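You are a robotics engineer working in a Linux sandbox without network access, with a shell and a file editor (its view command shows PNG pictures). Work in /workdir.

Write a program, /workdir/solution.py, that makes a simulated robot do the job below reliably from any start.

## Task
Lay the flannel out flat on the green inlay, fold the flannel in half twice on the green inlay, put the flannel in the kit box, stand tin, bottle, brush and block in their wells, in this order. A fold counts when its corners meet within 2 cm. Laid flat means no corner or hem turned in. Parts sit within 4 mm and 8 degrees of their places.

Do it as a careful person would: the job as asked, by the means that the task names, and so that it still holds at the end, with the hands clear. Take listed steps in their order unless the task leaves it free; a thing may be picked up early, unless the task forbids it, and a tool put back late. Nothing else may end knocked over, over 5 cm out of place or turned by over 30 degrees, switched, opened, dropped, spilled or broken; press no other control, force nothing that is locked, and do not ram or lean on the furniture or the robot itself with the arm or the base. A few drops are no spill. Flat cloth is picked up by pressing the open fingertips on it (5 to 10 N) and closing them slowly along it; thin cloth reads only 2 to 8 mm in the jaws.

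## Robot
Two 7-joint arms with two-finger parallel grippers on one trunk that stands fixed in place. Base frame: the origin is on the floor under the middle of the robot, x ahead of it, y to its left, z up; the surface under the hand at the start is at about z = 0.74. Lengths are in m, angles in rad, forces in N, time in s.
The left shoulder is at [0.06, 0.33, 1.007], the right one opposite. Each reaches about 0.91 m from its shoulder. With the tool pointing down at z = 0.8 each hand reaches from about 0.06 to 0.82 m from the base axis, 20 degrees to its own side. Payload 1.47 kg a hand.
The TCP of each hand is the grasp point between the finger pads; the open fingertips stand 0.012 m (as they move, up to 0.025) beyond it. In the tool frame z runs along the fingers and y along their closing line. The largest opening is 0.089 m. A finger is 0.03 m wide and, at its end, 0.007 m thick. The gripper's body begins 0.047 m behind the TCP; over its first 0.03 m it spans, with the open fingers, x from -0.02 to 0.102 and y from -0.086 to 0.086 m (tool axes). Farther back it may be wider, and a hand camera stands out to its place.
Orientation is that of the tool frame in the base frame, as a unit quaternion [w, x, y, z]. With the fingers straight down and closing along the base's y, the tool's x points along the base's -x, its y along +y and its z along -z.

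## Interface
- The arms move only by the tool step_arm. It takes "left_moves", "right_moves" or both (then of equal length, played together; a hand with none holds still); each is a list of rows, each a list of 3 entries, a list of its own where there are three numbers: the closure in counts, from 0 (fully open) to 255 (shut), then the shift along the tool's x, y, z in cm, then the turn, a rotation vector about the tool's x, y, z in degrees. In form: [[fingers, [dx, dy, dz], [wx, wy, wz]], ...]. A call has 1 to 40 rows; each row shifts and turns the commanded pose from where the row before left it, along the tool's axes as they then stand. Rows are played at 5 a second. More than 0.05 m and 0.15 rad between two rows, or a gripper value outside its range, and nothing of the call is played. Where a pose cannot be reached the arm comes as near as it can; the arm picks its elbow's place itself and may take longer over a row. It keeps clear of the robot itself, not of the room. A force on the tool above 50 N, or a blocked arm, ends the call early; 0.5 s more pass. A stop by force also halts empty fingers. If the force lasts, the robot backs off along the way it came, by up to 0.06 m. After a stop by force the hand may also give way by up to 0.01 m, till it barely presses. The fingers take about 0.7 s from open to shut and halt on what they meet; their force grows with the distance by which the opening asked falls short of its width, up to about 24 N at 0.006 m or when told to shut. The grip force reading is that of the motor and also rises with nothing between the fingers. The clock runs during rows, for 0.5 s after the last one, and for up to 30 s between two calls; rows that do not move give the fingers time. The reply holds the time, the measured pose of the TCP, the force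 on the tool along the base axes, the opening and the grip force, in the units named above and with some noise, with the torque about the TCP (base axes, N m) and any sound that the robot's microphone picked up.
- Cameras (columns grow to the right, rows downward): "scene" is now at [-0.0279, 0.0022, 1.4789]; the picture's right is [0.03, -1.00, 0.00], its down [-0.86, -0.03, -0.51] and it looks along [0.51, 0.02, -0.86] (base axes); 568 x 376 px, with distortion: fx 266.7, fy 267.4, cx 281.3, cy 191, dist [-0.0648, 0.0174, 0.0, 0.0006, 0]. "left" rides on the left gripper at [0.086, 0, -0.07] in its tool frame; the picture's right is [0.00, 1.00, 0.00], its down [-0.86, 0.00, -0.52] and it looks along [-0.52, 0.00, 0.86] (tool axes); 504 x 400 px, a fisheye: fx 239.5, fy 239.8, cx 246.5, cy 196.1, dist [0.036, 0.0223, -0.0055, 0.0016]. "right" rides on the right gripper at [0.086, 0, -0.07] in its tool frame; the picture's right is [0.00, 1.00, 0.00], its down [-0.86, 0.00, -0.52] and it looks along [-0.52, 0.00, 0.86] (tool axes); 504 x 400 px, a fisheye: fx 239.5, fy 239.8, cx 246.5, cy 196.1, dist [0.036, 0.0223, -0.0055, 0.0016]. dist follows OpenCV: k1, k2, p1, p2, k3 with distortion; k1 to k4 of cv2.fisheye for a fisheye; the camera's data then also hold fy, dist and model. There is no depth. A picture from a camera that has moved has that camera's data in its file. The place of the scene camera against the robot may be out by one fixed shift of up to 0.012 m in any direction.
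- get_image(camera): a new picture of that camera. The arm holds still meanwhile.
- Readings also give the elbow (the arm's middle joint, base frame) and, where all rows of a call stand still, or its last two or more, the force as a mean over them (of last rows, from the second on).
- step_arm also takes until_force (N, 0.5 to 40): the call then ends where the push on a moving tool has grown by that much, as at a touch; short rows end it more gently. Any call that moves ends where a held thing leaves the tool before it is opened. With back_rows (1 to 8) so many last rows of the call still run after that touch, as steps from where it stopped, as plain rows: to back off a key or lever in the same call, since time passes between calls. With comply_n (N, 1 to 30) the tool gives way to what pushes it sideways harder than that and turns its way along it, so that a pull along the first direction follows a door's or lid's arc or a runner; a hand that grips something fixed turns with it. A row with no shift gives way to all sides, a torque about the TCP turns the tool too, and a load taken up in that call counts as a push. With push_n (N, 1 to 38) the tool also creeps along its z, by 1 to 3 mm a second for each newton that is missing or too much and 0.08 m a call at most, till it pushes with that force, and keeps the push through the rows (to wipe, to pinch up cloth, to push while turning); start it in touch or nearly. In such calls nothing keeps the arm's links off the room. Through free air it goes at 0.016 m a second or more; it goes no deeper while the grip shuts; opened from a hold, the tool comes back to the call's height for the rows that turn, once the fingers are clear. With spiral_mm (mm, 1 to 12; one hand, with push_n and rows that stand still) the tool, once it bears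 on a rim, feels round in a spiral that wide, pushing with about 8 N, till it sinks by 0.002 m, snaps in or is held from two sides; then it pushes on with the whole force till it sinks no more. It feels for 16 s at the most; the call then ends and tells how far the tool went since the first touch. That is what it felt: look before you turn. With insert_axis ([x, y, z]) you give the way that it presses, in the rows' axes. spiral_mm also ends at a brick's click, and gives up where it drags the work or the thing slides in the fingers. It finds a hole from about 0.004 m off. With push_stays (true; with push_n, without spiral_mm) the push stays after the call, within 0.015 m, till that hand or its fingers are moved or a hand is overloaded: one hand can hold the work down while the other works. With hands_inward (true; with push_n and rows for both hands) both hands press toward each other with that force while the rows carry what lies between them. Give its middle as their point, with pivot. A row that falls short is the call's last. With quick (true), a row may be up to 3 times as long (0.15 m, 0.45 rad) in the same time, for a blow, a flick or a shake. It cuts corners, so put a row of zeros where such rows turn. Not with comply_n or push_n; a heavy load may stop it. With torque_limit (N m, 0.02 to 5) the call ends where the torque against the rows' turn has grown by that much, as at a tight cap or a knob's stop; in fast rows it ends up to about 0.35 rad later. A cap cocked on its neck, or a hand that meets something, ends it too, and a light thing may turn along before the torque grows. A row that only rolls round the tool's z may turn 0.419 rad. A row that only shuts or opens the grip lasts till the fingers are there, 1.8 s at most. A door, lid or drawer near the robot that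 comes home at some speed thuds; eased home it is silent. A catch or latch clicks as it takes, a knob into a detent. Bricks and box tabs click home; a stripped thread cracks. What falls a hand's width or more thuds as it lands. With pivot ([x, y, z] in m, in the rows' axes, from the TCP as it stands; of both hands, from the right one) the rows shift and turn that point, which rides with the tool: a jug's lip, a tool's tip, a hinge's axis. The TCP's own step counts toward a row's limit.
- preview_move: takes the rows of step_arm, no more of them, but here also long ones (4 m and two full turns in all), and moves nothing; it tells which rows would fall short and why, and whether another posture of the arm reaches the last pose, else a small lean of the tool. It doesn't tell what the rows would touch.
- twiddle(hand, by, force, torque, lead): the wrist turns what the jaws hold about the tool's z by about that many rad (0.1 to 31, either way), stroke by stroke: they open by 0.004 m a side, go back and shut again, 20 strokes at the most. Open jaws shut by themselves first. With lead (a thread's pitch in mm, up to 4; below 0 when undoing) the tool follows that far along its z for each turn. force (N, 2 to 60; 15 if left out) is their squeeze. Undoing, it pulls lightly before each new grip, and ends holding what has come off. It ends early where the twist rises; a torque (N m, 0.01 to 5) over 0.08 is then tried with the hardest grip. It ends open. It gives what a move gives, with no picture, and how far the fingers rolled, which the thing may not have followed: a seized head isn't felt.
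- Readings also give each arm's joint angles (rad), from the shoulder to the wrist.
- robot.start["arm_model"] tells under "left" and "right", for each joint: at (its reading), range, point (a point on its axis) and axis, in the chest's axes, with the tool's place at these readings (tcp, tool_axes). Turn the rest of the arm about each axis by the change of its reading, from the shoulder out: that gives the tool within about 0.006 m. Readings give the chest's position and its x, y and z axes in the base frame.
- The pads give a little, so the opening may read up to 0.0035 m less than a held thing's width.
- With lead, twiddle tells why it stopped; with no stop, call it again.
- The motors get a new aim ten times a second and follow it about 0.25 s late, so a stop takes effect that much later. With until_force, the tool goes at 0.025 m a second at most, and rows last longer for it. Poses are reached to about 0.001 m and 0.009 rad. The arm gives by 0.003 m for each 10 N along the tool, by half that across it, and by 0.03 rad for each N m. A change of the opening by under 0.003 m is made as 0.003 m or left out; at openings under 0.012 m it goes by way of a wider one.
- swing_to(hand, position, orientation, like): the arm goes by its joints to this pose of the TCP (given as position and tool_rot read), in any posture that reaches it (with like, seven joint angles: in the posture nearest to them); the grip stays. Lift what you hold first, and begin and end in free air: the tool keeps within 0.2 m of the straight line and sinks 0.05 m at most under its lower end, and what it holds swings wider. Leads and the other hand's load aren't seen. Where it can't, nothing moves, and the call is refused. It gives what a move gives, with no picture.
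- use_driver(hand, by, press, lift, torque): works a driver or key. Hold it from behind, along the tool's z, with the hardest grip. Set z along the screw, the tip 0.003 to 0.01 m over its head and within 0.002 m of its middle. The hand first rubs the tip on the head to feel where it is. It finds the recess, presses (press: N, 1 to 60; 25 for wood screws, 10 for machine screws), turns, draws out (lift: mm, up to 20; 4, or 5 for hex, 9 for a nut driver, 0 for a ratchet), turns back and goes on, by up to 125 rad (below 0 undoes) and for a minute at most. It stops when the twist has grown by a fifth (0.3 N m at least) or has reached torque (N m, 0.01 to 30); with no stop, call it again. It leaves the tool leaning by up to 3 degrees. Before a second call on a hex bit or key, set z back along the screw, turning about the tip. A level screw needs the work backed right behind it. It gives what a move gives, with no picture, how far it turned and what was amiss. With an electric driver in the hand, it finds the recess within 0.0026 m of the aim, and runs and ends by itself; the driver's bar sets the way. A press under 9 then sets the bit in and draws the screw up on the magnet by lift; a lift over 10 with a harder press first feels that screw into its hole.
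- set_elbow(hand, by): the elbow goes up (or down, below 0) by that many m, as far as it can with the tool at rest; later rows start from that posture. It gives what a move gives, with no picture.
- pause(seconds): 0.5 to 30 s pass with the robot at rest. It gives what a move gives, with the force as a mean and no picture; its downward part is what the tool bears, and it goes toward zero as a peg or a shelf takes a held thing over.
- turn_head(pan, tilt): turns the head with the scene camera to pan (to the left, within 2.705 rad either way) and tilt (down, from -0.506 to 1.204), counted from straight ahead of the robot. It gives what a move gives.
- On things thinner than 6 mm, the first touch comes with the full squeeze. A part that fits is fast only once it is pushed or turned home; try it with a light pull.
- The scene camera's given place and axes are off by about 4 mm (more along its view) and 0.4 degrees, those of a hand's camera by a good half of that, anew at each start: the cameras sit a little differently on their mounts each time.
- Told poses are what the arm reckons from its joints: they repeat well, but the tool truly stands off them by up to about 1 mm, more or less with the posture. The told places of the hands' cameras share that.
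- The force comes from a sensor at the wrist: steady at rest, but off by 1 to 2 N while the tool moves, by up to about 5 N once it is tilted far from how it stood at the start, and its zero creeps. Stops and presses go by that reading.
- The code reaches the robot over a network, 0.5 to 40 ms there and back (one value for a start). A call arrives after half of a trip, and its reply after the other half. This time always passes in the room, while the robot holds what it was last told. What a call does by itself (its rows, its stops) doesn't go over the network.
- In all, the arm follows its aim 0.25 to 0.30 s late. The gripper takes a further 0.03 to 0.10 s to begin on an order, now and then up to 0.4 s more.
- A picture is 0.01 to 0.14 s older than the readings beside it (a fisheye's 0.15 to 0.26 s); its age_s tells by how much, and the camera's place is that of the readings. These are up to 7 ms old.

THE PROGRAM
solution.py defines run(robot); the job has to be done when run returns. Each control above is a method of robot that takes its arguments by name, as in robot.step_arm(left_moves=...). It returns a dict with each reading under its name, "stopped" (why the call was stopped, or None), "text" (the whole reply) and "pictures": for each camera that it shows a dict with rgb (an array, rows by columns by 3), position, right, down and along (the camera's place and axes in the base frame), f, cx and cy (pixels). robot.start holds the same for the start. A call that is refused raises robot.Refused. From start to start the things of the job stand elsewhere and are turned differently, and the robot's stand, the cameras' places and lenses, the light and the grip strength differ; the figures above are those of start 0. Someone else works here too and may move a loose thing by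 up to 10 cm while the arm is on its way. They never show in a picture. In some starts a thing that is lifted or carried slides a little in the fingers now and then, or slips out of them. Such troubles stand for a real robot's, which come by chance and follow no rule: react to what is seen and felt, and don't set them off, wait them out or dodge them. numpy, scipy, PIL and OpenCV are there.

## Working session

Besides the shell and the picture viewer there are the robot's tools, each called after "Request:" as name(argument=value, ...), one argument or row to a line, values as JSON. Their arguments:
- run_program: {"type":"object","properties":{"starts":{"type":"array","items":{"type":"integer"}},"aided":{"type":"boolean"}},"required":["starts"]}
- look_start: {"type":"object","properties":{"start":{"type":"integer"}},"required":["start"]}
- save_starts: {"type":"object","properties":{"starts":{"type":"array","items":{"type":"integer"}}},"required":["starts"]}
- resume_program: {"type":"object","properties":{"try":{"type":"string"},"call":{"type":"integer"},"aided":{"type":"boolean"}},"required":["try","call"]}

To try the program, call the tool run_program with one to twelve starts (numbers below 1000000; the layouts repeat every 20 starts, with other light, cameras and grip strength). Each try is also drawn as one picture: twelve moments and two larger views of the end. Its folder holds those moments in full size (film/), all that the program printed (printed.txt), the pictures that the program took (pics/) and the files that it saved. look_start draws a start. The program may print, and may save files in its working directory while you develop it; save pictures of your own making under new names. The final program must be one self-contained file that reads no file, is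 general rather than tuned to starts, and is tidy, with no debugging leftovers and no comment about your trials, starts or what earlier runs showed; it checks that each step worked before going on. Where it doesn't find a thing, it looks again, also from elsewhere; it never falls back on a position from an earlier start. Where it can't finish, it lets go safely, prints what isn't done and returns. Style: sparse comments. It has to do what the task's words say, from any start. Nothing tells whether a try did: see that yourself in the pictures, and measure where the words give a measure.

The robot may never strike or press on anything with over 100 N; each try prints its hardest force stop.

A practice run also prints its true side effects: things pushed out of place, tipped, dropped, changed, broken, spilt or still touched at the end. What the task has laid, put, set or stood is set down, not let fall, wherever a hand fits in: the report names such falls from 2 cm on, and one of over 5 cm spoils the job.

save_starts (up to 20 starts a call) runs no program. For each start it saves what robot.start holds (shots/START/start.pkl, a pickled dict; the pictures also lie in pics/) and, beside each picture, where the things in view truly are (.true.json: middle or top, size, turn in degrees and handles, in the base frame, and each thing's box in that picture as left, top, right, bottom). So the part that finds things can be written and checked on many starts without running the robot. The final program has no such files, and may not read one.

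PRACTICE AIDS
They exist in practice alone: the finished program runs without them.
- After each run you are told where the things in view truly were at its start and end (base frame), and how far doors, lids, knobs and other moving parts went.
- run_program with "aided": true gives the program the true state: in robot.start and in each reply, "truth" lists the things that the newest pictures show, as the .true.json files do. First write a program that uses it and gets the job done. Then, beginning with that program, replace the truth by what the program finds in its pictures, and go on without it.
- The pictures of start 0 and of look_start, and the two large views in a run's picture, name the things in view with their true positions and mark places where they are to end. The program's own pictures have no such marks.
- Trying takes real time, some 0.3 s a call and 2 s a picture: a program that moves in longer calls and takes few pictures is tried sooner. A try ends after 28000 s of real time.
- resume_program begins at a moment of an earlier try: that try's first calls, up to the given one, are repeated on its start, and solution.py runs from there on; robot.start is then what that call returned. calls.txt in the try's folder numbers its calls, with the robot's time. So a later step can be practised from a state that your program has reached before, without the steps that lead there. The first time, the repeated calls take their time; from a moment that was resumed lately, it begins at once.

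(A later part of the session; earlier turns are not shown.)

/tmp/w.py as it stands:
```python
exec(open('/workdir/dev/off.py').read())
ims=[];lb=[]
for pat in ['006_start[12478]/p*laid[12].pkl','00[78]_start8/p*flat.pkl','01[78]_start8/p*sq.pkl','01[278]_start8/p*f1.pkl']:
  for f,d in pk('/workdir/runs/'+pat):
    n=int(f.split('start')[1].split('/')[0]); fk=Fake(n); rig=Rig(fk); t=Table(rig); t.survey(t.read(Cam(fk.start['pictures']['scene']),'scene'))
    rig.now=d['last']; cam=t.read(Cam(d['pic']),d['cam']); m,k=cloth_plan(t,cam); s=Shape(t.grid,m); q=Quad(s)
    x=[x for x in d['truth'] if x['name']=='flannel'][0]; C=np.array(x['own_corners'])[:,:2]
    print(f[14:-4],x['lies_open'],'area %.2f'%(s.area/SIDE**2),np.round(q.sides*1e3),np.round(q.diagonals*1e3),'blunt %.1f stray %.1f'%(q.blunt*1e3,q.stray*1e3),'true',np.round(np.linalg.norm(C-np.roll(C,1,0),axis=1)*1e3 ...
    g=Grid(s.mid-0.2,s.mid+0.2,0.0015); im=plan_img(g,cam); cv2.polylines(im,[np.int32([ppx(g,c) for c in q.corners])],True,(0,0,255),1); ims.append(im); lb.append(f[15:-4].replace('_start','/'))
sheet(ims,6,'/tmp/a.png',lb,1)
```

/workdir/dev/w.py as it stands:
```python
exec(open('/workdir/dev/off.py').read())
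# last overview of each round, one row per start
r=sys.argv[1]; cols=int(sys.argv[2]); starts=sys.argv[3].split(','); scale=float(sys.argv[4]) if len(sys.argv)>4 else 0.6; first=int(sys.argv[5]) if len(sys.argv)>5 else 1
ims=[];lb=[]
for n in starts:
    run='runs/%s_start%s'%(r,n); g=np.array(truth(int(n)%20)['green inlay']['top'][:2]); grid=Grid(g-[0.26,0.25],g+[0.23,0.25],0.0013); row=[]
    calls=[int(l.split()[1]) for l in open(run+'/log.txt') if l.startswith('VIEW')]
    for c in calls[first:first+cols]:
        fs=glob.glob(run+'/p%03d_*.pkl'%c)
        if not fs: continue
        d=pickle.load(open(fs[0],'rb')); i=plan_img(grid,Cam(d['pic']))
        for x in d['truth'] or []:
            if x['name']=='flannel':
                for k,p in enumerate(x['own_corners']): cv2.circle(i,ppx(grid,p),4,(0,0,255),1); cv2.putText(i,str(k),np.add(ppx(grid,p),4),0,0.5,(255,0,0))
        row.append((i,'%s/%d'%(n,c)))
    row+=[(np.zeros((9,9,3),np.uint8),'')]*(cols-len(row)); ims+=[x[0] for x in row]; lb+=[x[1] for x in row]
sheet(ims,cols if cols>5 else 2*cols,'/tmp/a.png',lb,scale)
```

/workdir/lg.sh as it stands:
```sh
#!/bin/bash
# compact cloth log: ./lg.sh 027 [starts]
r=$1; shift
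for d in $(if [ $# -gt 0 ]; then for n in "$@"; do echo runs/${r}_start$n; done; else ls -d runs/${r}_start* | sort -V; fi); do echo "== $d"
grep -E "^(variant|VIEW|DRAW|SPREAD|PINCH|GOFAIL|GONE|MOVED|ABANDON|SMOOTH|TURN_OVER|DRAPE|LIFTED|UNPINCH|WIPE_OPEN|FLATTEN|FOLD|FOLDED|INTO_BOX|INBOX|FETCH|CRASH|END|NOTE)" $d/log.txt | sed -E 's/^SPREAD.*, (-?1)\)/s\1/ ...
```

```bash
cd /workdir; ./lg.sh 037 | sed -E 's/ \[[0-9]+,[0-9]+\] b/ b/; s/\[\[0\.[^A-Z]*\]\]//g' | cut -c1-260
```

```text
== runs/037_start8

 43 a.31 [239,194,42,298] b30 s26 .3 d [103,163,248,105,263,103]  P [2] D P [36] UNPINCH 60 P [24] 
 72 a.45 [294,281,3,420] b3 s22 .44 d [238,297,299,265,433,31]  s-1 P [4,2] GOFAIL 79 [4,2] ABANDON 81 
 84 a.44 [280,287,66,373] b7 s13 .43 d [255,276,285,272,434,22]  P [92] DRAW 89 False ABANDON 92 
 95 a.45 [286,282,75,367] b11 s14 .44 d [258,280,292,265,436,17]  s-1 P [8,28] 
 109 a.45 [259,162,283,277] b6 s8 .45 d [275,287,298,287,437,19]  P [32] DRAW 114 False ABANDON 117 
 120 a.45 [235,188,285,274] b5 s9 .45 d [280,264,295,284,438,34]  s1 P [32,32] 
 138 a.47 [281,284,269,141] b7 s15 .46 d [285,266,301,291,432,38]  P [32] D P [28] 
 158 a.34 [303,137,195,323] b2 s9 .33 d [265,223,214,244,442,44]  P [32] DRAW 163 False ABANDON 166 
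 169 a.34 [277,163,186,331] b13 s11 .33 d [261,226,219,238,440,45]  P [16] D P [28] 
 189 a.33 [69,411,184,371] b30 s7 .32 d [269,200,198,256,440,24]  P [2] D P [2] D P [24] END 218 1823 
== runs/037_start9

 42 a.32 [258,216,306,25] b40 s26 .29 d [93,179,213,101,269,57]  P [2] D P [23] 
 63 a.41 [283,259,6,391] b17 s30 .4 d [223,267,280,225,420,15]  P [36] DRAW 68 False ABANDON 71 
 74 a.43 [283,259,44,346] b19 s23 .42 d [239,269,284,240,414,16]  SPREAD None P [23] D P [29] DRAW 90 False ABANDON 93 
 96 a.29 [234,170,135,305] b9 s13 .29 d [121,281,276,112,368,18]  P [16] D P [29] 
 117 a.60 [273,299,105,360] b7 s16 .57 d [263,296,157,301,150,429]  s-1 P [29,2] 
 131 a.83 [272,304,298,261] b37 s24 .8 d [267,241,254,288,384,356] tuck [15,73,12,25] SM 
 142 a.85 [273,277,300,296] b26 s19 .82 d [264,252,271,301,427,334] tuck [9,60,9,20] WIPE  
 152 a.85 [273,277,299,297] b28 s19 .82 d [265,251,271,301,427,334] tuck [10,60,9,20] WIPE  
 161 a.86 [285,277,294,295] b27 s19 .83 d [265,251,279,297,427,338] tuck [10,59,8,12] WIPE  
 171 a.86 [288,275,293,298] b27 s20 .83 d [267,250,279,296,427,338] tuck [9,59,5,13] WIPE  
 180 a.86 [288,274,292,301] b26 s19 .83 d [266,249,277,297,425,338] tuck [11,59,8,14] SM 
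 191 a.94 [287,301,315,301] b32 s22 .9 d [274,254,281,309,405,383] tuck [11,65,6,4] SM 
 202 a.93 [300,290,301,307] b27 s19 .9 d [277,259,286,305,430,363] tuck [10,58,1,8] SM 
 213 a.96 [291,304,316,308] b31 s21 .93 d [281,259,285,311,416,384] tuck [10,62,1,4] P [2,23] DRAPE 222 True 
 225 a.69 [227,300,205,319] b28 s19 .66 d [109,271,116,313,323,300]  WIPE  
 235 a.70 [310,206,312,225] b10 s7 .67 d [126,304,116,313,323,339]  TURN_OVER 235  s-1 P [2,23] 
 249 a.88 [289,265,310,296] b6 s15 .84 d [300,298,228,292,411,376] tuck [57,4,6,8] SM 
 260 a.58 [296,173,234,305] b27 s15 .56 d [289,294,167,243,276,407]  P [2] D P [23] END 278 1772 
== runs/037_start10

 45 a.30 [214,246,360,35] b70 s22 .29 d [107,192,242,70,298,56]  P [2] D P [2] 
 66 a.52 [287,291,52,416] b11 s10 .5 d [253,282,270,285,444,32]  s-1 P [2,2] 
 80 a.76 [279,262,273,266] b19 s15 .73 d [246,205,264,304,334,379] tuck [9,75,20,34] SM 
 91 a.67 [249,272,265,239] b31 s19 .65 d [231,205,256,284,353,331]  s1 P [32,13] 
 108 a.81 [327,303,242,275] b29 s19 .78 d [230,223,298,313,391,348] tuck [7,49,42,11] SM 
 122 a.94 [295,288,310,313] b15 s12 .9 d [296,262,307,314,400,431] tuck [8,30,17,9] SM 
 136 a.90 [302,291,282,299] b9 s15 .87 d [292,268,311,303,427,402] tuck [5,25,11,6] WIPE  
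 148 a.90 [307,282,278,306] b6 s12 .86 d [298,270,296,309,428,401] tuck [3,17,10,5] WIPE  
 161 a.90 [308,281,277,307] b7 s12 .86 d [300,273,296,309,428,405] tuck [2,17,10,3] WIPE  
 173 a.90 [309,280,278,307] b6 s12 .86 d [300,273,296,309,428,405] tuck [4,18,11,4] SM 
 185 a.97 [311,317,297,294] b9 s10 .94 d [307,279,311,313,420,435] tuck [8,21,7,4] SM 
 199 a.92 [304,293,288,302] b9 s13 .88 d [299,271,309,304,425,411] tuck [6,25,7,7] P [99,2] DRAPE 208 True 
 211 a.68 [204,295,225,312] b9 s14 .65 d [305,118,311,131,338,326]  WIPE  
 220 a.68 [206,295,225,313] b11 s14 .65 d [305,118,310,130,338,325]  WIPE  
 230 a.68 [211,288,224,315] b14 s16 .66 d [304,117,308,131,337,322]  TURN_OVER 230  s-1 P [24,24] 
 247 a.92 [311,291,278,313] b25 s20 .88 d [296,232,292,304,412,378] tuck [7,38,27,2] SM 
 256 a.99 [316,322,304,293] b23 s16 .94 d [300,251,305,314,410,415] tuck [2,35,29,2] SM 
 267 a.95 [313,298,287,307] b17 s17 .91 d [302,265,308,312,440,397] tuck [1,27,19,5] WIPE  
 277 a.95 [309,298,290,307] b14 s14 .91 d [297,267,308,312,440,395] tuck [2,27,18,5] WIPE  
 287 a.95 [309,299,292,307] b14 s14 .91 d [297,274,312,312,447,395] tuck [1,26,15,5] WIPE  
 296 a.95 [308,299,293,308] b13 s15 .92 d [297,274,312,312,447,395] tuck [1,26,16,4] SM 
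 307 a1.01 [316,311,305,314] b15 s11 .97 d [301,288,316,315,443,418] tuck [1,28,9,1] SM 
 318 a1.00 [303,309,314,311] b14 s12 .96 d [304,288,317,310,447,415] tuck [1,24,11,3] FLATTEN 318  NOTE flat  P [2,2] DRAPE 328 True 
 331 a.51 [321,158,306,157] b7 s7 .5 d [306,22,314,9,320,301]  NOTE fold1 [[3,6],[12,13]] FOLDED 1 True SM 
 349 a.51 [319,159,306,155] b7 s5 .5 d [301,24,315,10,321,296]  NOTE aligned [[-2.0,-10.0],[-5.0,-21.0]] [[4,6],[10,20]] bottom moved [[-2.0,-9.0],[-5.0,-14.0]] FOLDED 1 True LIFTED 361 True 32 .42 d [254,22,258,13,269,243] P [32,36] DRAPE 364 True 
 367 a.26 [164,160,160,150] b7 s5 .26 d [27,20,12,16,11,27]  NOTE fold2  FOLDED 2 True INTO_BOX 384  
 388 a.26 [162,160,146,157] b7 s5 .26 d [29,22,26,22,10,30]  FOLDED 2 True INBOX True [0.087,0.086] END 389 1978 
== runs/037_start11

 53 a.32 [237,234,322,33] b42 s21 .31 d [106,181,220,87,274,40]  P [21] D P [21] 
 74 a.72 [276,301,173,335] b12 s13 .69 d [305,252,273,150,421,223] tuck [122,22,6,0] s-1 UNPINCH 83 UNPINCH 89 P [21,21] 
 102 a.90 [312,279,277,320] b27 s20 .87 d [286,205,295,304,400,365] tuck [13,34,60,3] SM 
 114 a.90 [300,286,291,300] b21 s17 .86 d [287,237,302,297,437,350] tuck [2,24,44,2] SM 
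 122 a.89 [301,285,289,300] b20 s15 .86 d [287,237,302,297,437,350] tuck [2,23,45,4] WIPE  
 134 a.91 [300,291,291,302] b18 s14 .88 d [291,241,303,297,439,355] tuck [2,17,43,4] WIPE  
 147 a.91 [300,293,293,301] b20 s16 .88 d [291,246,304,298,444,355] tuck [2,13,45,3] WIPE  
 159 a.91 [301,292,292,302] b19 s15 .88 d [291,246,302,299,444,354] tuck [2,13,43,1] SM 
 174 a.99 [313,303,304,313] b21 s16 .96 d [294,260,314,311,437,393] tuck [2,11,47,2] SM 
 186 a.98 [314,300,300,312] b21 s16 .94 d [295,257,313,313,446,383] tuck [2,13,45,0] P [21,21] DRAPE 195 True 
 198 a.71 [312,221,309,223] b19 s14 .68 d [306,123,306,141,349,315] tuck [1,30,74,81] WIPE  
 207 a.72 [305,222,313,226] b12 s8 .68 d [310,143,306,141,347,332] tuck [2,5,75,83] TURN_OVER 207  s1 P [15,21] 
 223 a.97 [298,318,303,300] b8 s10 .92 d [302,305,310,300,435,426] tuck [13,7,10,10] SM 
 237 a.94 [303,302,294,297] b4 s10 .9 d [305,300,305,303,447,410] tuck [10,2,9,4] P [25,21] DRAPE 247 True 
 250 a.69 [227,314,201,306] b7 s7 .67 d [315,134,305,151,355,327]  WIPE  
 259 a.69 [227,314,201,306] b8 s7 .67 d [314,134,306,151,354,328]  WIPE  
 269 a.70 [229,313,201,309] b7 s7 .67 d [316,136,306,152,354,331]  TURN_OVER 269  s-1 P [21,29] 
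 283 a.92 [293,315,293,284] b16 s10 .89 d [297,296,301,291,432,406] tuck [22,6,11,15] SM 
 298 a.99 [311,310,308,307] b13 s9 .97 d [312,304,301,300,433,427] tuck [20,7,3,3] SM 
 310 a1.00 [312,305,307,310] b11 s10 .97 d [315,305,304,302,447,420] tuck [17,10,4,3] SM 
 325 a1.01 [313,308,310,311] b12 s8 .98 d [315,308,306,304,445,427] tuck [18,10,1,5] WIPE  
 337 a1.01 [311,313,308,309] b12 s9 .98 d [315,307,304,303,444,425] tuck [18,9,2,3] FLATTEN 337  NOTE flat  P [21,21] DRAPE 346 True 
 349 a.53 [313,162,326,157] b14 s10 .52 d [316,24,303,17,301,316]  NOTE fold1 [[17,1],[-19,14]] FOLDED 1 True SM 
 367 a.52 [313,163,318,154] b11 s8 .51 d [311,24,300,17,297,312]  NOTE aligned [[8.0,-21.0],[-19.0,6.0]] [[17,0],[-17,15]] bottom moved [[2.0,-20.0],[-18.0,7.0]] FOLDED 1 True LIFTED 379 True 15 .43 d [269,25,256,16,254,269] P [15,25] DRAPE 382 True 
 385 a.29 [163,183,192,140] b25 s22 .28 d [30,51,35,98,69,83]  NOTE fold2  FOLDED 2 False P [29] DRAW 395 False ABANDON 398 END 399 1842 
== runs/037_start12

 45 a.31 [224,274,344,2] b62 s25 .3 d [90,184,233,117,274,107]  P [24] D P [19] 
 66 a.65 [305,297,105,374] b21 s15 .64 d [290,292,281,177,443,142]  s-1 P [19,19] 
 81 a.89 [321,270,280,315] b20 s16 .86 d [289,281,291,276,443,356] tuck [41,1,6,19] SM 
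 95 a.37 [264,195,234,265] b83 s33 .38 d [202,175,195,188,184,332]  P [35] DRAW 100 False ABANDON 103 
 109 a.37 [276,166,208,263] b55 s26 .38 d [201,162,210,185,188,330]  P [16] D P [24] 
 130 a.71 [285,292,165,337] b11 s8 .69 d [296,152,254,260,247,397] tuck [113,20,9,3] s-1 P [19,19] 
 145 a.81 [310,296,221,300] b11 s9 .78 d [305,298,251,219,413,333] tuck [5,88,10,13] SM 
 154 a.78 [297,205,302,295] b8 s11 .75 d [310,291,237,217,388,347] tuck [7,86,15,3] s1 P [24,27] 
 171 a.78 [279,304,218,296] b11 s13 .76 d [309,301,245,211,401,338] tuck [88,30,1,1] SM 
 185 a.77 [287,297,225,297] b5 s11 .75 d [308,303,277,218,446,317] tuck [85,15,10,2] P [19] D P [16] 
 205 a.51 [294,298,29,391] b9 s12 .5 d [296,295,213,289,76,407]  s-1 P [24,19] 
 220 a.88 [280,273,311,296] b6 s8 .86 d [307,310,279,290,422,416] tuck [2,2,14,10] SM 
 234 a.89 [291,296,283,300] b8 s6 .87 d [309,303,283,300,410,434] tuck [6,6,12,6] WIPE  
 247 a.89 [292,294,285,302] b11 s9 .87 d [309,303,281,300,410,433] tuck [5,5,12,10] WIPE  
 259 a.89 [292,294,285,300] b10 s8 .87 d [309,303,280,300,409,433] tuck [4,5,11,9] WIPE  
 272 a.90 [295,295,285,300] b8 s7 .87 d [309,303,280,303,412,433] tuck [3,5,11,8] SM 
 284 a.96 [301,306,307,299] b4 s7 .93 d [312,311,307,309,448,427] tuck [1,10,6,2] SM 
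 298 a1.00 [307,312,312,309] b3 s4 .98 d [314,314,314,315,440,448] tuck [2,4,4,1] FLATTEN 298  NOTE flat  P [24,24] DRAPE 307 True 
 310 a.52 [152,310,166,322] b10 s9 .52 d [30,315,12,314,325,303]  NOTE fold1 [[3,12],[-26,11]] FOLDED 1 True SM 
 328 a.52 [315,166,318,151] b8 s7 .52 d [29,313,12,312,323,302]  NOTE aligned [[-7.0,-13.0],[-19.0,14.0]] [[5,11],[-25,13]] bottom moved [[-6.0,-13.0],[-24.0,14.0]] FOLDED 1 True LIFTED 340 True 24 .43 d [28,260,18,254,272,242] P [24,24] DRAPE 343 True 
 346 a.26 [160,149,155,163] b12 s9 .25 d [23,11,20,23,24,17]  NOTE fold2  FOLDED 2 True INTO_BOX 363  
 366 a.26 [158,143,156,178] b9 s7 .26 d [23,15,35,39,18,27]  FOLDED 2 False INBOX False [0.093,0.086] FETCH 366  ABANDON 366 END 367 2082 
== runs/037_start13

 40 a.30 [188,287,385,40] b103 s26 .28 d [105,185,243,54,290,62]  P [19] D P [19] 
 61 a.61 [292,296,100,374] b8 s9 .59 d [301,288,291,196,442,114]  s-1 P [16,24] 
 76 a.93 [298,301,298,293] b6 s11 .9 d [303,289,313,303,442,411] tuck [1,12,9,5] SM 
 90 a1.00 [311,304,310,313] b5 s12 .97 d [312,302,316,313,444,436] tuck [1,13,6,1] SM 
 104 a.99 [306,311,311,301] b2 s12 .96 d [313,305,316,314,451,431] tuck [2,12,3,2] P [19,19] DRAPE 113 True 
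 116 a.72 [232,308,214,310] b4 s9 .7 d [309,158,317,124,338,348] tuck [89,69,10,2] WIPE  
 126 a.73 [308,216,311,232] b5 s11 .7 d [309,159,317,124,338,348] tuck [89,70,9,3] WIPE  
 135 a.72 [232,308,214,310] b3 s10 .7 d [309,159,317,124,338,348] tuck [88,70,9,1] TURN_OVER 135  s-1 P [24,19] 
 149 a.93 [290,309,307,292] b26 s19 .9 d [308,270,302,308,439,400] tuck [6,30,15,6] SM 
 158 a.97 [310,310,303,302] b23 s16 .94 d [310,280,313,310,437,421] tuck [3,24,10,1] SM 
 172 a.98 [304,312,309,307] b20 s15 .95 d [312,283,313,313,447,416] tuck [1,19,10,0] SM 
 183 a1.00 [314,310,307,305] b15 s11 .96 d [315,291,315,314,442,432] tuck [4,14,10,0] SM 
 197 a.99 [303,313,312,306] b11 s12 .96 d [315,294,313,315,447,426] tuck [1,10,10,1] WIPE  
 210 a1.00 [302,315,314,309] b7 s12 .97 d [315,304,313,315,447,434] tuck [2,4,11,0] SM 
 219 a1.01 [313,315,311,305] b9 s11 .98 d [315,306,315,314,445,440] tuck [2,5,10,0] FLATTEN 219  NOTE flat  P [19,19] DRAPE 228 True 
 231 a.51 [321,156,308,156] b6 s4 .5 d [316,10,315,9,323,308]  NOTE fold1 [[4,7],[2,7]] FOLDED 1 True SM 
 249 a.51 [320,157,311,153] b4 s4 .5 d [317,8,315,9,324,309]  NOTE aligned [[-3.0,-12.0],[-3.0,-10.0]] [[4,8],[2,7]] bottom moved [[-3.0,-10.0],[-3.0,-7.0]] FOLDED 1 True LIFTED 261 True 41 .43 d [263,6,251,16,266,248] P [41,32] DRAPE 264 True 
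 267 a.26 [160,150,160,160] b6 s5 .26 d [9,8,10,16,12,17]  NOTE fold2  FOLDED 2 True INTO_BOX 285  
 289 a.25 [157,162,149,156] b5 s4 .26 d [10,1,22,19,11,21]  FOLDED 2 True INBOX True [0.083,0.088] END 290 1654 
== runs/037_start14

 41 a.28 [232,187,280,38] b34 s24 .26 d [126,154,211,101,277,65]  P [2] D P [24] 
 62 a.51 [96,344,273,332] b22 s11 .5 d [304,288,297,236,434,68]  s-1 P [2,32] 
 76 a.83 [265,305,302,257] b33 s25 .8 d [296,302,266,215,418,333] tuck [68,6,6,38] SM 
 87 a.96 [299,302,306,313] b33 s23 .92 d [307,313,270,258,432,375] tuck [67,4,2,8] SM 
 98 a.98 [309,310,308,307] b34 s24 .94 d [312,311,272,266,449,365] tuck [68,3,5,4] SM 
 109 a1.00 [312,314,313,310] b35 s24 .96 d [314,315,274,267,446,376] tuck [68,2,4,3] WIPE  
 118 a1.00 [312,308,312,313] b34 s24 .96 d [314,315,271,267,446,372] tuck [68,2,4,1] P [2,2] DRAPE 128 True 
 131 a.71 [320,222,302,220] b26 s19 .69 d [310,131,286,97,341,291] tuck [92,91,1,44] WIPE  
 140 a.72 [311,222,314,217] b3 s4 .69 d [310,131,312,120,341,329] tuck [92,91,2,8] TURN_OVER 140  s-1 P [24,2] 
 154 a.90 [289,292,305,293] b37 s30 .86 d [280,269,290,302,431,373] tuck [6,49,17,16] SM 
 163 a.95 [306,297,305,307] b33 s23 .92 d [278,277,306,307,425,400] tuck [2,41,6,1] SM 
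 174 a.99 [313,309,301,310] b29 s22 .95 d [288,283,310,312,448,392] tuck [1,35,6,5] WIPE  
 184 a.98 [316,311,297,305] b27 s19 .94 d [285,281,314,312,440,401] tuck [1,30,3,0] SM 
 193 a1.00 [310,309,314,313] b34 s24 .96 d [290,288,313,314,441,409] tuck [1,35,2,2] P [2,2] DRAPE 202 True 
 205 a.72 [220,315,219,316] b23 s17 .68 d [296,113,313,131,338,317] tuck [89,92,23,3] WIPE  
 215 a.72 [313,219,318,218] b15 s10 .69 d [300,113,313,131,338,321] tuck [89,91,23,2] WIPE  
 224 a.72 [313,218,316,218] b14 s10 .69 d [299,113,313,131,338,320] tuck [89,91,22,2] TURN_OVER 224  s1 P [2,2] 
 241 a.70 [321,206,314,218] b12 s9 .67 d [298,111,298,157,342,309] tuck [68,82,20,1] s1 P [24,27] 
 257 a.63 [182,300,227,297] b15 s17 .61 d [293,97,288,151,343,284]  GONE left [0.497,0.067] DRAW 259 False ABANDON 259 
 265 a.63 [182,300,227,297] b15 s17 .61 d [293,97,288,151,343,284]  s1 P [32,27] 
 282 a.66 [217,299,191,320] b17 s12 .63 d [296,124,299,114,339,300]  SPREAD None P [24] D P [24] END 301 1847 
== runs/037_start15

 41 a.28 [182,270,371,48] b97 s26 .27 d [102,186,238,65,289,61]  P [2] D P [25] 
 62 a.79 [300,310,194,322] b10 s10 .76 d [310,294,293,154,442,248] tuck [109,12,9,1] s-1 P [2,2] 
 75 a.83 [300,315,273,250] b15 s16 .81 d [283,268,299,294,437,368] tuck [22,6,29,9] SM 
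 84 a.78 [288,269,253,279] b9 s17 .76 d [284,266,301,292,392,416] tuck [3,10,23,15] s1 P [15,2] 
 102 a.91 [303,272,301,303] b8 s26 .89 d [308,283,306,298,427,418] tuck [1,4,37,5] SM 
 114 a.90 [274,298,303,293] b5 s22 .88 d [306,282,310,300,412,435] tuck [2,7,29,7] WIPE  
 126 a.90 [274,298,303,293] b5 s23 .88 d [305,282,311,300,412,435] tuck [2,8,30,6] WIPE  
 138 a.90 [304,294,274,298] b6 s25 .87 d [307,280,310,299,412,433] tuck [3,6,32,7] SM 
 150 a.95 [305,285,308,307] b4 s21 .93 d [313,291,314,308,449,418] tuck [3,3,28,2] SM 
 162 a.96 [299,307,302,302] b4 s11 .94 d [310,300,314,307,427,443] tuck [3,12,7,4] SM 
 176 a.98 [307,304,308,301] b2 s11 .95 d [311,307,315,308,450,428] tuck [3,12,5,3] SM 
 188 a1.00 [310,310,314,304] b4 s9 .97 d [315,309,315,312,444,442] tuck [3,10,3,3] FLATTEN 188  NOTE flat  P [25,2] DRAPE 197 True 
 200 a.51 [312,153,319,158] b7 s4 .51 d [315,10,314,6,312,318]  NOTE fold1 [[5,3],[-9,3]] FOLDED 1 True SM 
 218 a.51 [156,310,155,317] b7 s5 .5 d [315,10,314,5,311,318]  NOTE aligned [[2.0,-11.0],[-5.0,2.0]] [[4,3],[-9,3]] bottom moved  FOLDED 1 True LIFTED 232 True 75 .43 d [261,7,269,9,262,268] P [75,25] DRAPE 235 True 
 238 a.30 [162,197,187,148] b33 s20 .29 d [14,48,38,93,62,81]  NOTE fold2  FOLDED 2 False P [2] D P [25] D ABANDON 265 
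 271 a.26 [163,163,147,160] b12 s19 .25 d [35,63,44,78,41,98]  P [25] D P [2] D P [92] UNPINCH 299 P [2] END 310 1836 
== runs/037_start16

 40 a.26 [318,40,192,199] b33 s17 .26 d [106,179,221,104,285,83]  P [15] D P [2] 
 61 a.65 [64,419,350,308] b49 s21 .63 d [297,303,211,238,416,134]  s-1 P [12,24] GOFAIL 68 [0.0,24] ABANDON 71 
 74 a.24 [91,200,169,221] b30 s19 .23 d [150,115,114,151,260,45]  P [41] DRAW 79 False ABANDON 82 
 85 a.24 [118,164,165,209] b29 s31 .23 d [144,114,115,130,244,43]  P [27] DRAW 90 False ABANDON 93 
 96 a.23 [119,164,158,204] b26 s31 .22 d [142,119,127,128,254,45]  P [24] D P [36] DRAW 112 False ABANDON 115 
 121 a.22 [238,133,206,86] b25 s15 .21 d [58,111,147,21,167,38]  P [44] DRAW 126 False ABANDON 129 
 135 a.23 [237,174,250,82] b51 s23 .22 d [71,119,160,28,188,43]  P [2] D P [15] D P [15] 
 167 a.72 [276,290,179,333] b7 s10 .68 d [290,131,292,270,237,417] tuck [113,14,3,2] s-1 P [24,2] GOFAIL 174 [24,2] ABANDON 175 
 178 a.67 [263,265,184,334] b10 s12 .64 d [273,127,287,262,222,408]  s-1 P [27,2] 
 192 a.74 [290,288,232,272] b30 s25 .7 d [269,293,270,187,399,308] tuck [14,109,31,17] SM 
 204 a.81 [301,224,293,309] b32 s24 .77 d [293,294,250,215,385,352] tuck [6,88,18,1] SM 
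 218 a.86 [304,309,270,286] b27 s22 .83 d [298,301,288,220,438,332] tuck [12,76,18,10] SM 
 232 a.85 [307,272,270,292] b24 s17 .82 d [291,295,285,230,397,379] tuck [15,52,12,4] SM 
 244 a.89 [302,311,293,276] b21 s17 .86 d [302,300,296,234,436,358] tuck [18,48,10,11] WIPE  
 257 a.92 [303,306,284,297] b10 s21 .89 d [303,305,308,273,431,409] tuck [8,33,6,9] WIPE  END 264 1663 
== runs/037_start17

 42 a.32 [221,267,363,21] b73 s25 .3 d [103,196,244,100,298,73]  P [23] D P [21] 
 63 a.60 [261,298,127,363] b11 s15 .59 d [162,288,239,297,437,143]  s-1 P [16,23] 
 78 a.92 [318,300,262,322] b15 s9 .89 d [310,300,234,311,447,364] tuck [3,4,30,11] SM 
 92 a.87 [301,247,302,307] b5 s10 .85 d [306,304,229,299,409,393] tuck [1,9,26,3] WIPE  
 104 a.87 [299,247,305,307] b7 s11 .84 d [305,300,231,302,410,392] tuck [2,10,25,4] WIPE  
 117 a.87 [296,246,306,307] b6 s11 .84 d [305,298,231,303,409,392] tuck [2,9,24,4] SM 
 126 a.94 [311,304,275,315] b12 s8 .91 d [307,309,253,308,443,386] tuck [6,3,25,10] SM 
 137 a.89 [305,261,295,309] b5 s13 .87 d [307,307,258,299,412,415] tuck [1,7,10,2] P [21,21] DRAPE 147 True 
 150 a.73 [309,214,313,235] b7 s5 .7 d [136,304,149,313,345,333] tuck [1,6,79,77] WIPE  
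 159 a.72 [234,308,213,313] b7 s6 .7 d [136,304,149,313,345,333] tuck [0,4,80,77] WIPE  
 168 a.72 [308,213,312,235] b8 s7 .7 d [136,304,149,312,345,333] tuck [1,6,79,76] TURN_OVER 168  s1 P [21,21] 
 184 a.92 [281,293,315,302] b9 s14 .89 d [303,312,304,286,431,421] tuck [9,12,2,7] SM 
 196 a1.00 [309,316,307,306] b6 s7 .97 d [311,316,310,308,437,444] tuck [5,1,2,1] SM 
 211 a1.00 [308,311,312,309] b6 s5 .98 d [312,313,309,312,446,436] tuck [3,2,2,3] FLATTEN 211  NOTE flat  P [21,21] DRAPE 221 True 
 224 a.50 [318,153,310,153] b10 s9 .49 d [6,314,29,302,319,297]  NOTE fold1 [[-4,5],[21,16]] FOLDED 1 True SM 
 242 a.49 [154,305,152,317] b8 s8 .48 d [6,313,29,301,318,296]  NOTE aligned [[-4.0,-3.0],[-4.0,-31.0]] [[-4,5],[21,19]] bottom moved [[-3.0,-1.0],[2.0,-18.0]] FOLDED 1 True LIFTED 254 True 31 .41 d [6,254,27,247,259,242] P [31,21] DRAPE 257 True 
 260 a.25 [148,155,157,161] b10 s6 .25 d [7,11,20,28,14,21]  NOTE fold2  FOLDED 2 True INTO_BOX 277  
 280 a.26 [163,145,164,165] b9 s8 .26 d [11,17,24,21,14,15]  FOLDED 2 True INBOX True [0.091,0.089] END 281 1673 
== runs/037_start18

 40 a.20 [258,60,160,169] b37 s13 .19 d [106,127,176,68,231,68]  P [61] DRAW 45 False ABANDON 48 
 51 a.20 [233,58,176,147] b20 s15 .19 d [106,117,165,68,221,68]  P [34] DRAW 56 False ABANDON 59 
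 62 a.19 [229,72,160,147] b32 s12 .18 d [84,120,164,61,202,65]  P [27] D P [49] UNPINCH 78 P [19] 
 90 a.44 [301,223,46,350] b33 s25 .41 d [223,201,116,242,130,279]  s1 P [19,34] 
 107 a.56 [400,249,41,427] b97 s32 .54 d [242,211,152,260,113,299]  P [19] D P [19] 
 128 a.72 [303,292,160,352] b26 s19 .68 d [261,259,167,271,435,168] tuck [117,8,51,7] SPREAD None P [19] D P [23] 
 149 a.69 [276,300,163,332] b22 s16 .67 d [137,285,254,273,417,209]  s-1 P [15,27] GOFAIL 156 [15,27] ABANDON 158 
 161 a.66 [270,273,162,339] b18 s14 .64 d [125,282,235,242,397,192]  s1 P [23,27] 
 178 a.72 [276,308,182,309] b21 s17 .69 d [131,298,250,283,416,239] tuck [84,23,28,6] P [19] D P [23] 
 199 a.49 [296,144,255,323] b19 s10 .48 d [274,244,256,280,430,18]  s1 P [34,19] END 212 1656 
== runs/037_start19

 40 a.31 [238,215,310,35] b31 s19 .3 d [108,190,235,75,285,44]  P [25] D P [25] 
 61 a.68 [300,303,131,372] b19 s15 .66 d [291,264,293,172,448,130]  s-1 P [68,21] 
 80 a.96 [295,310,307,301] b20 s15 .92 d [290,271,310,304,445,380] tuck [0,1,43,8] SM 
 94 a1.01 [309,315,311,312] b19 s16 .97 d [292,277,316,310,444,398] tuck [2,2,44,2] WIPE  
 106 a1.00 [310,316,308,311] b20 s15 .97 d [292,276,316,310,444,397] tuck [2,2,42,1] s1 P [21,15] 
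 123 a.86 [302,311,250,295] b23 s16 .82 d [290,268,305,205,441,305] tuck [40,9,47,6] SM 
 137 a.82 [291,291,237,307] b20 s13 .79 d [274,268,306,202,407,334] tuck [43,13,41,8] WIPE  
 149 a.83 [292,293,237,306] b20 s13 .79 d [275,268,306,202,408,334] tuck [45,12,41,9] WIPE  
 161 a.85 [290,294,248,307] b19 s13 .81 d [275,268,307,219,412,342] tuck [36,14,42,7] WIPE  
 173 a.85 [292,294,248,308] b19 s13 .81 d [275,269,307,219,412,342] tuck [38,13,41,8] SM 
 185 a.91 [305,308,264,314] b18 s13 .87 d [294,276,312,236,451,332] tuck [31,6,39,1] SM 
 197 a.86 [300,305,248,294] b21 s13 .83 d [285,275,300,224,411,354] tuck [27,10,42,4] P [21,21] DRAPE 207 True 
 210 a.74 [306,212,313,247] b4 s7 .71 d [288,177,313,185,359,341] tuck [61,41,3,2] WIPE  
 219 a.74 [305,212,312,246] b4 s7 .71 d [288,177,312,183,359,339] tuck [61,42,2,2] WIPE  
 229 a.74 [306,211,312,246] b6 s7 .71 d [288,177,313,183,360,339] tuck [61,42,3,3] TURN_OVER 229  s-1 P [25,21] 
 243 a.96 [315,317,298,290] b26 s18 .92 d [293,268,303,312,430,400] tuck [4,46,12,3] SM 
 254 a.97 [315,303,297,308] b20 s14 .93 d [295,278,300,311,449,385] tuck [0,39,5,4] SM 
 265 a1.02 [316,314,312,311] b23 s16 .99 d [294,281,313,315,445,404] tuck [3,42,0,2] WIPE  
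 274 a1.02 [311,315,313,312] b11 s9 .98 d [306,298,313,315,445,425] tuck [3,20,1,3] WIPE  
 283 a1.02 [313,313,311,313] b9 s7 .98 d [307,300,313,315,445,428] tuck [3,17,2,1] FLATTEN 283  NOTE flat  P [21,21] DRAPE 292 True 
 295 a.52 [159,322,157,308] b8 s6 .51 d [317,10,315,19,308,324]  NOTE fold1 [[-18,-6],[2,-9]] FOLDED 1 True SM 
 313 a.52 [155,323,158,310] b8 s6 .51 d [317,10,316,19,309,325]  NOTE aligned  FOLDED 1 True LIFTED 325 True 21 .43 d [266,7,268,20,259,275] P [21,25] DRAPE 328 True 
 331 a.27 [149,150,167,184] b18 s14 .26 d [57,33,16,23,25,37]  NOTE fold2  FOLDED 2 False P [29] DRAW 342 False ABANDON 345 END 346 1685 
```

```bash
cd /workdir && python dev/w.py 037 10 8,9,10,11,12,13,14,15 0.5 1
```

```text
(no output)
```

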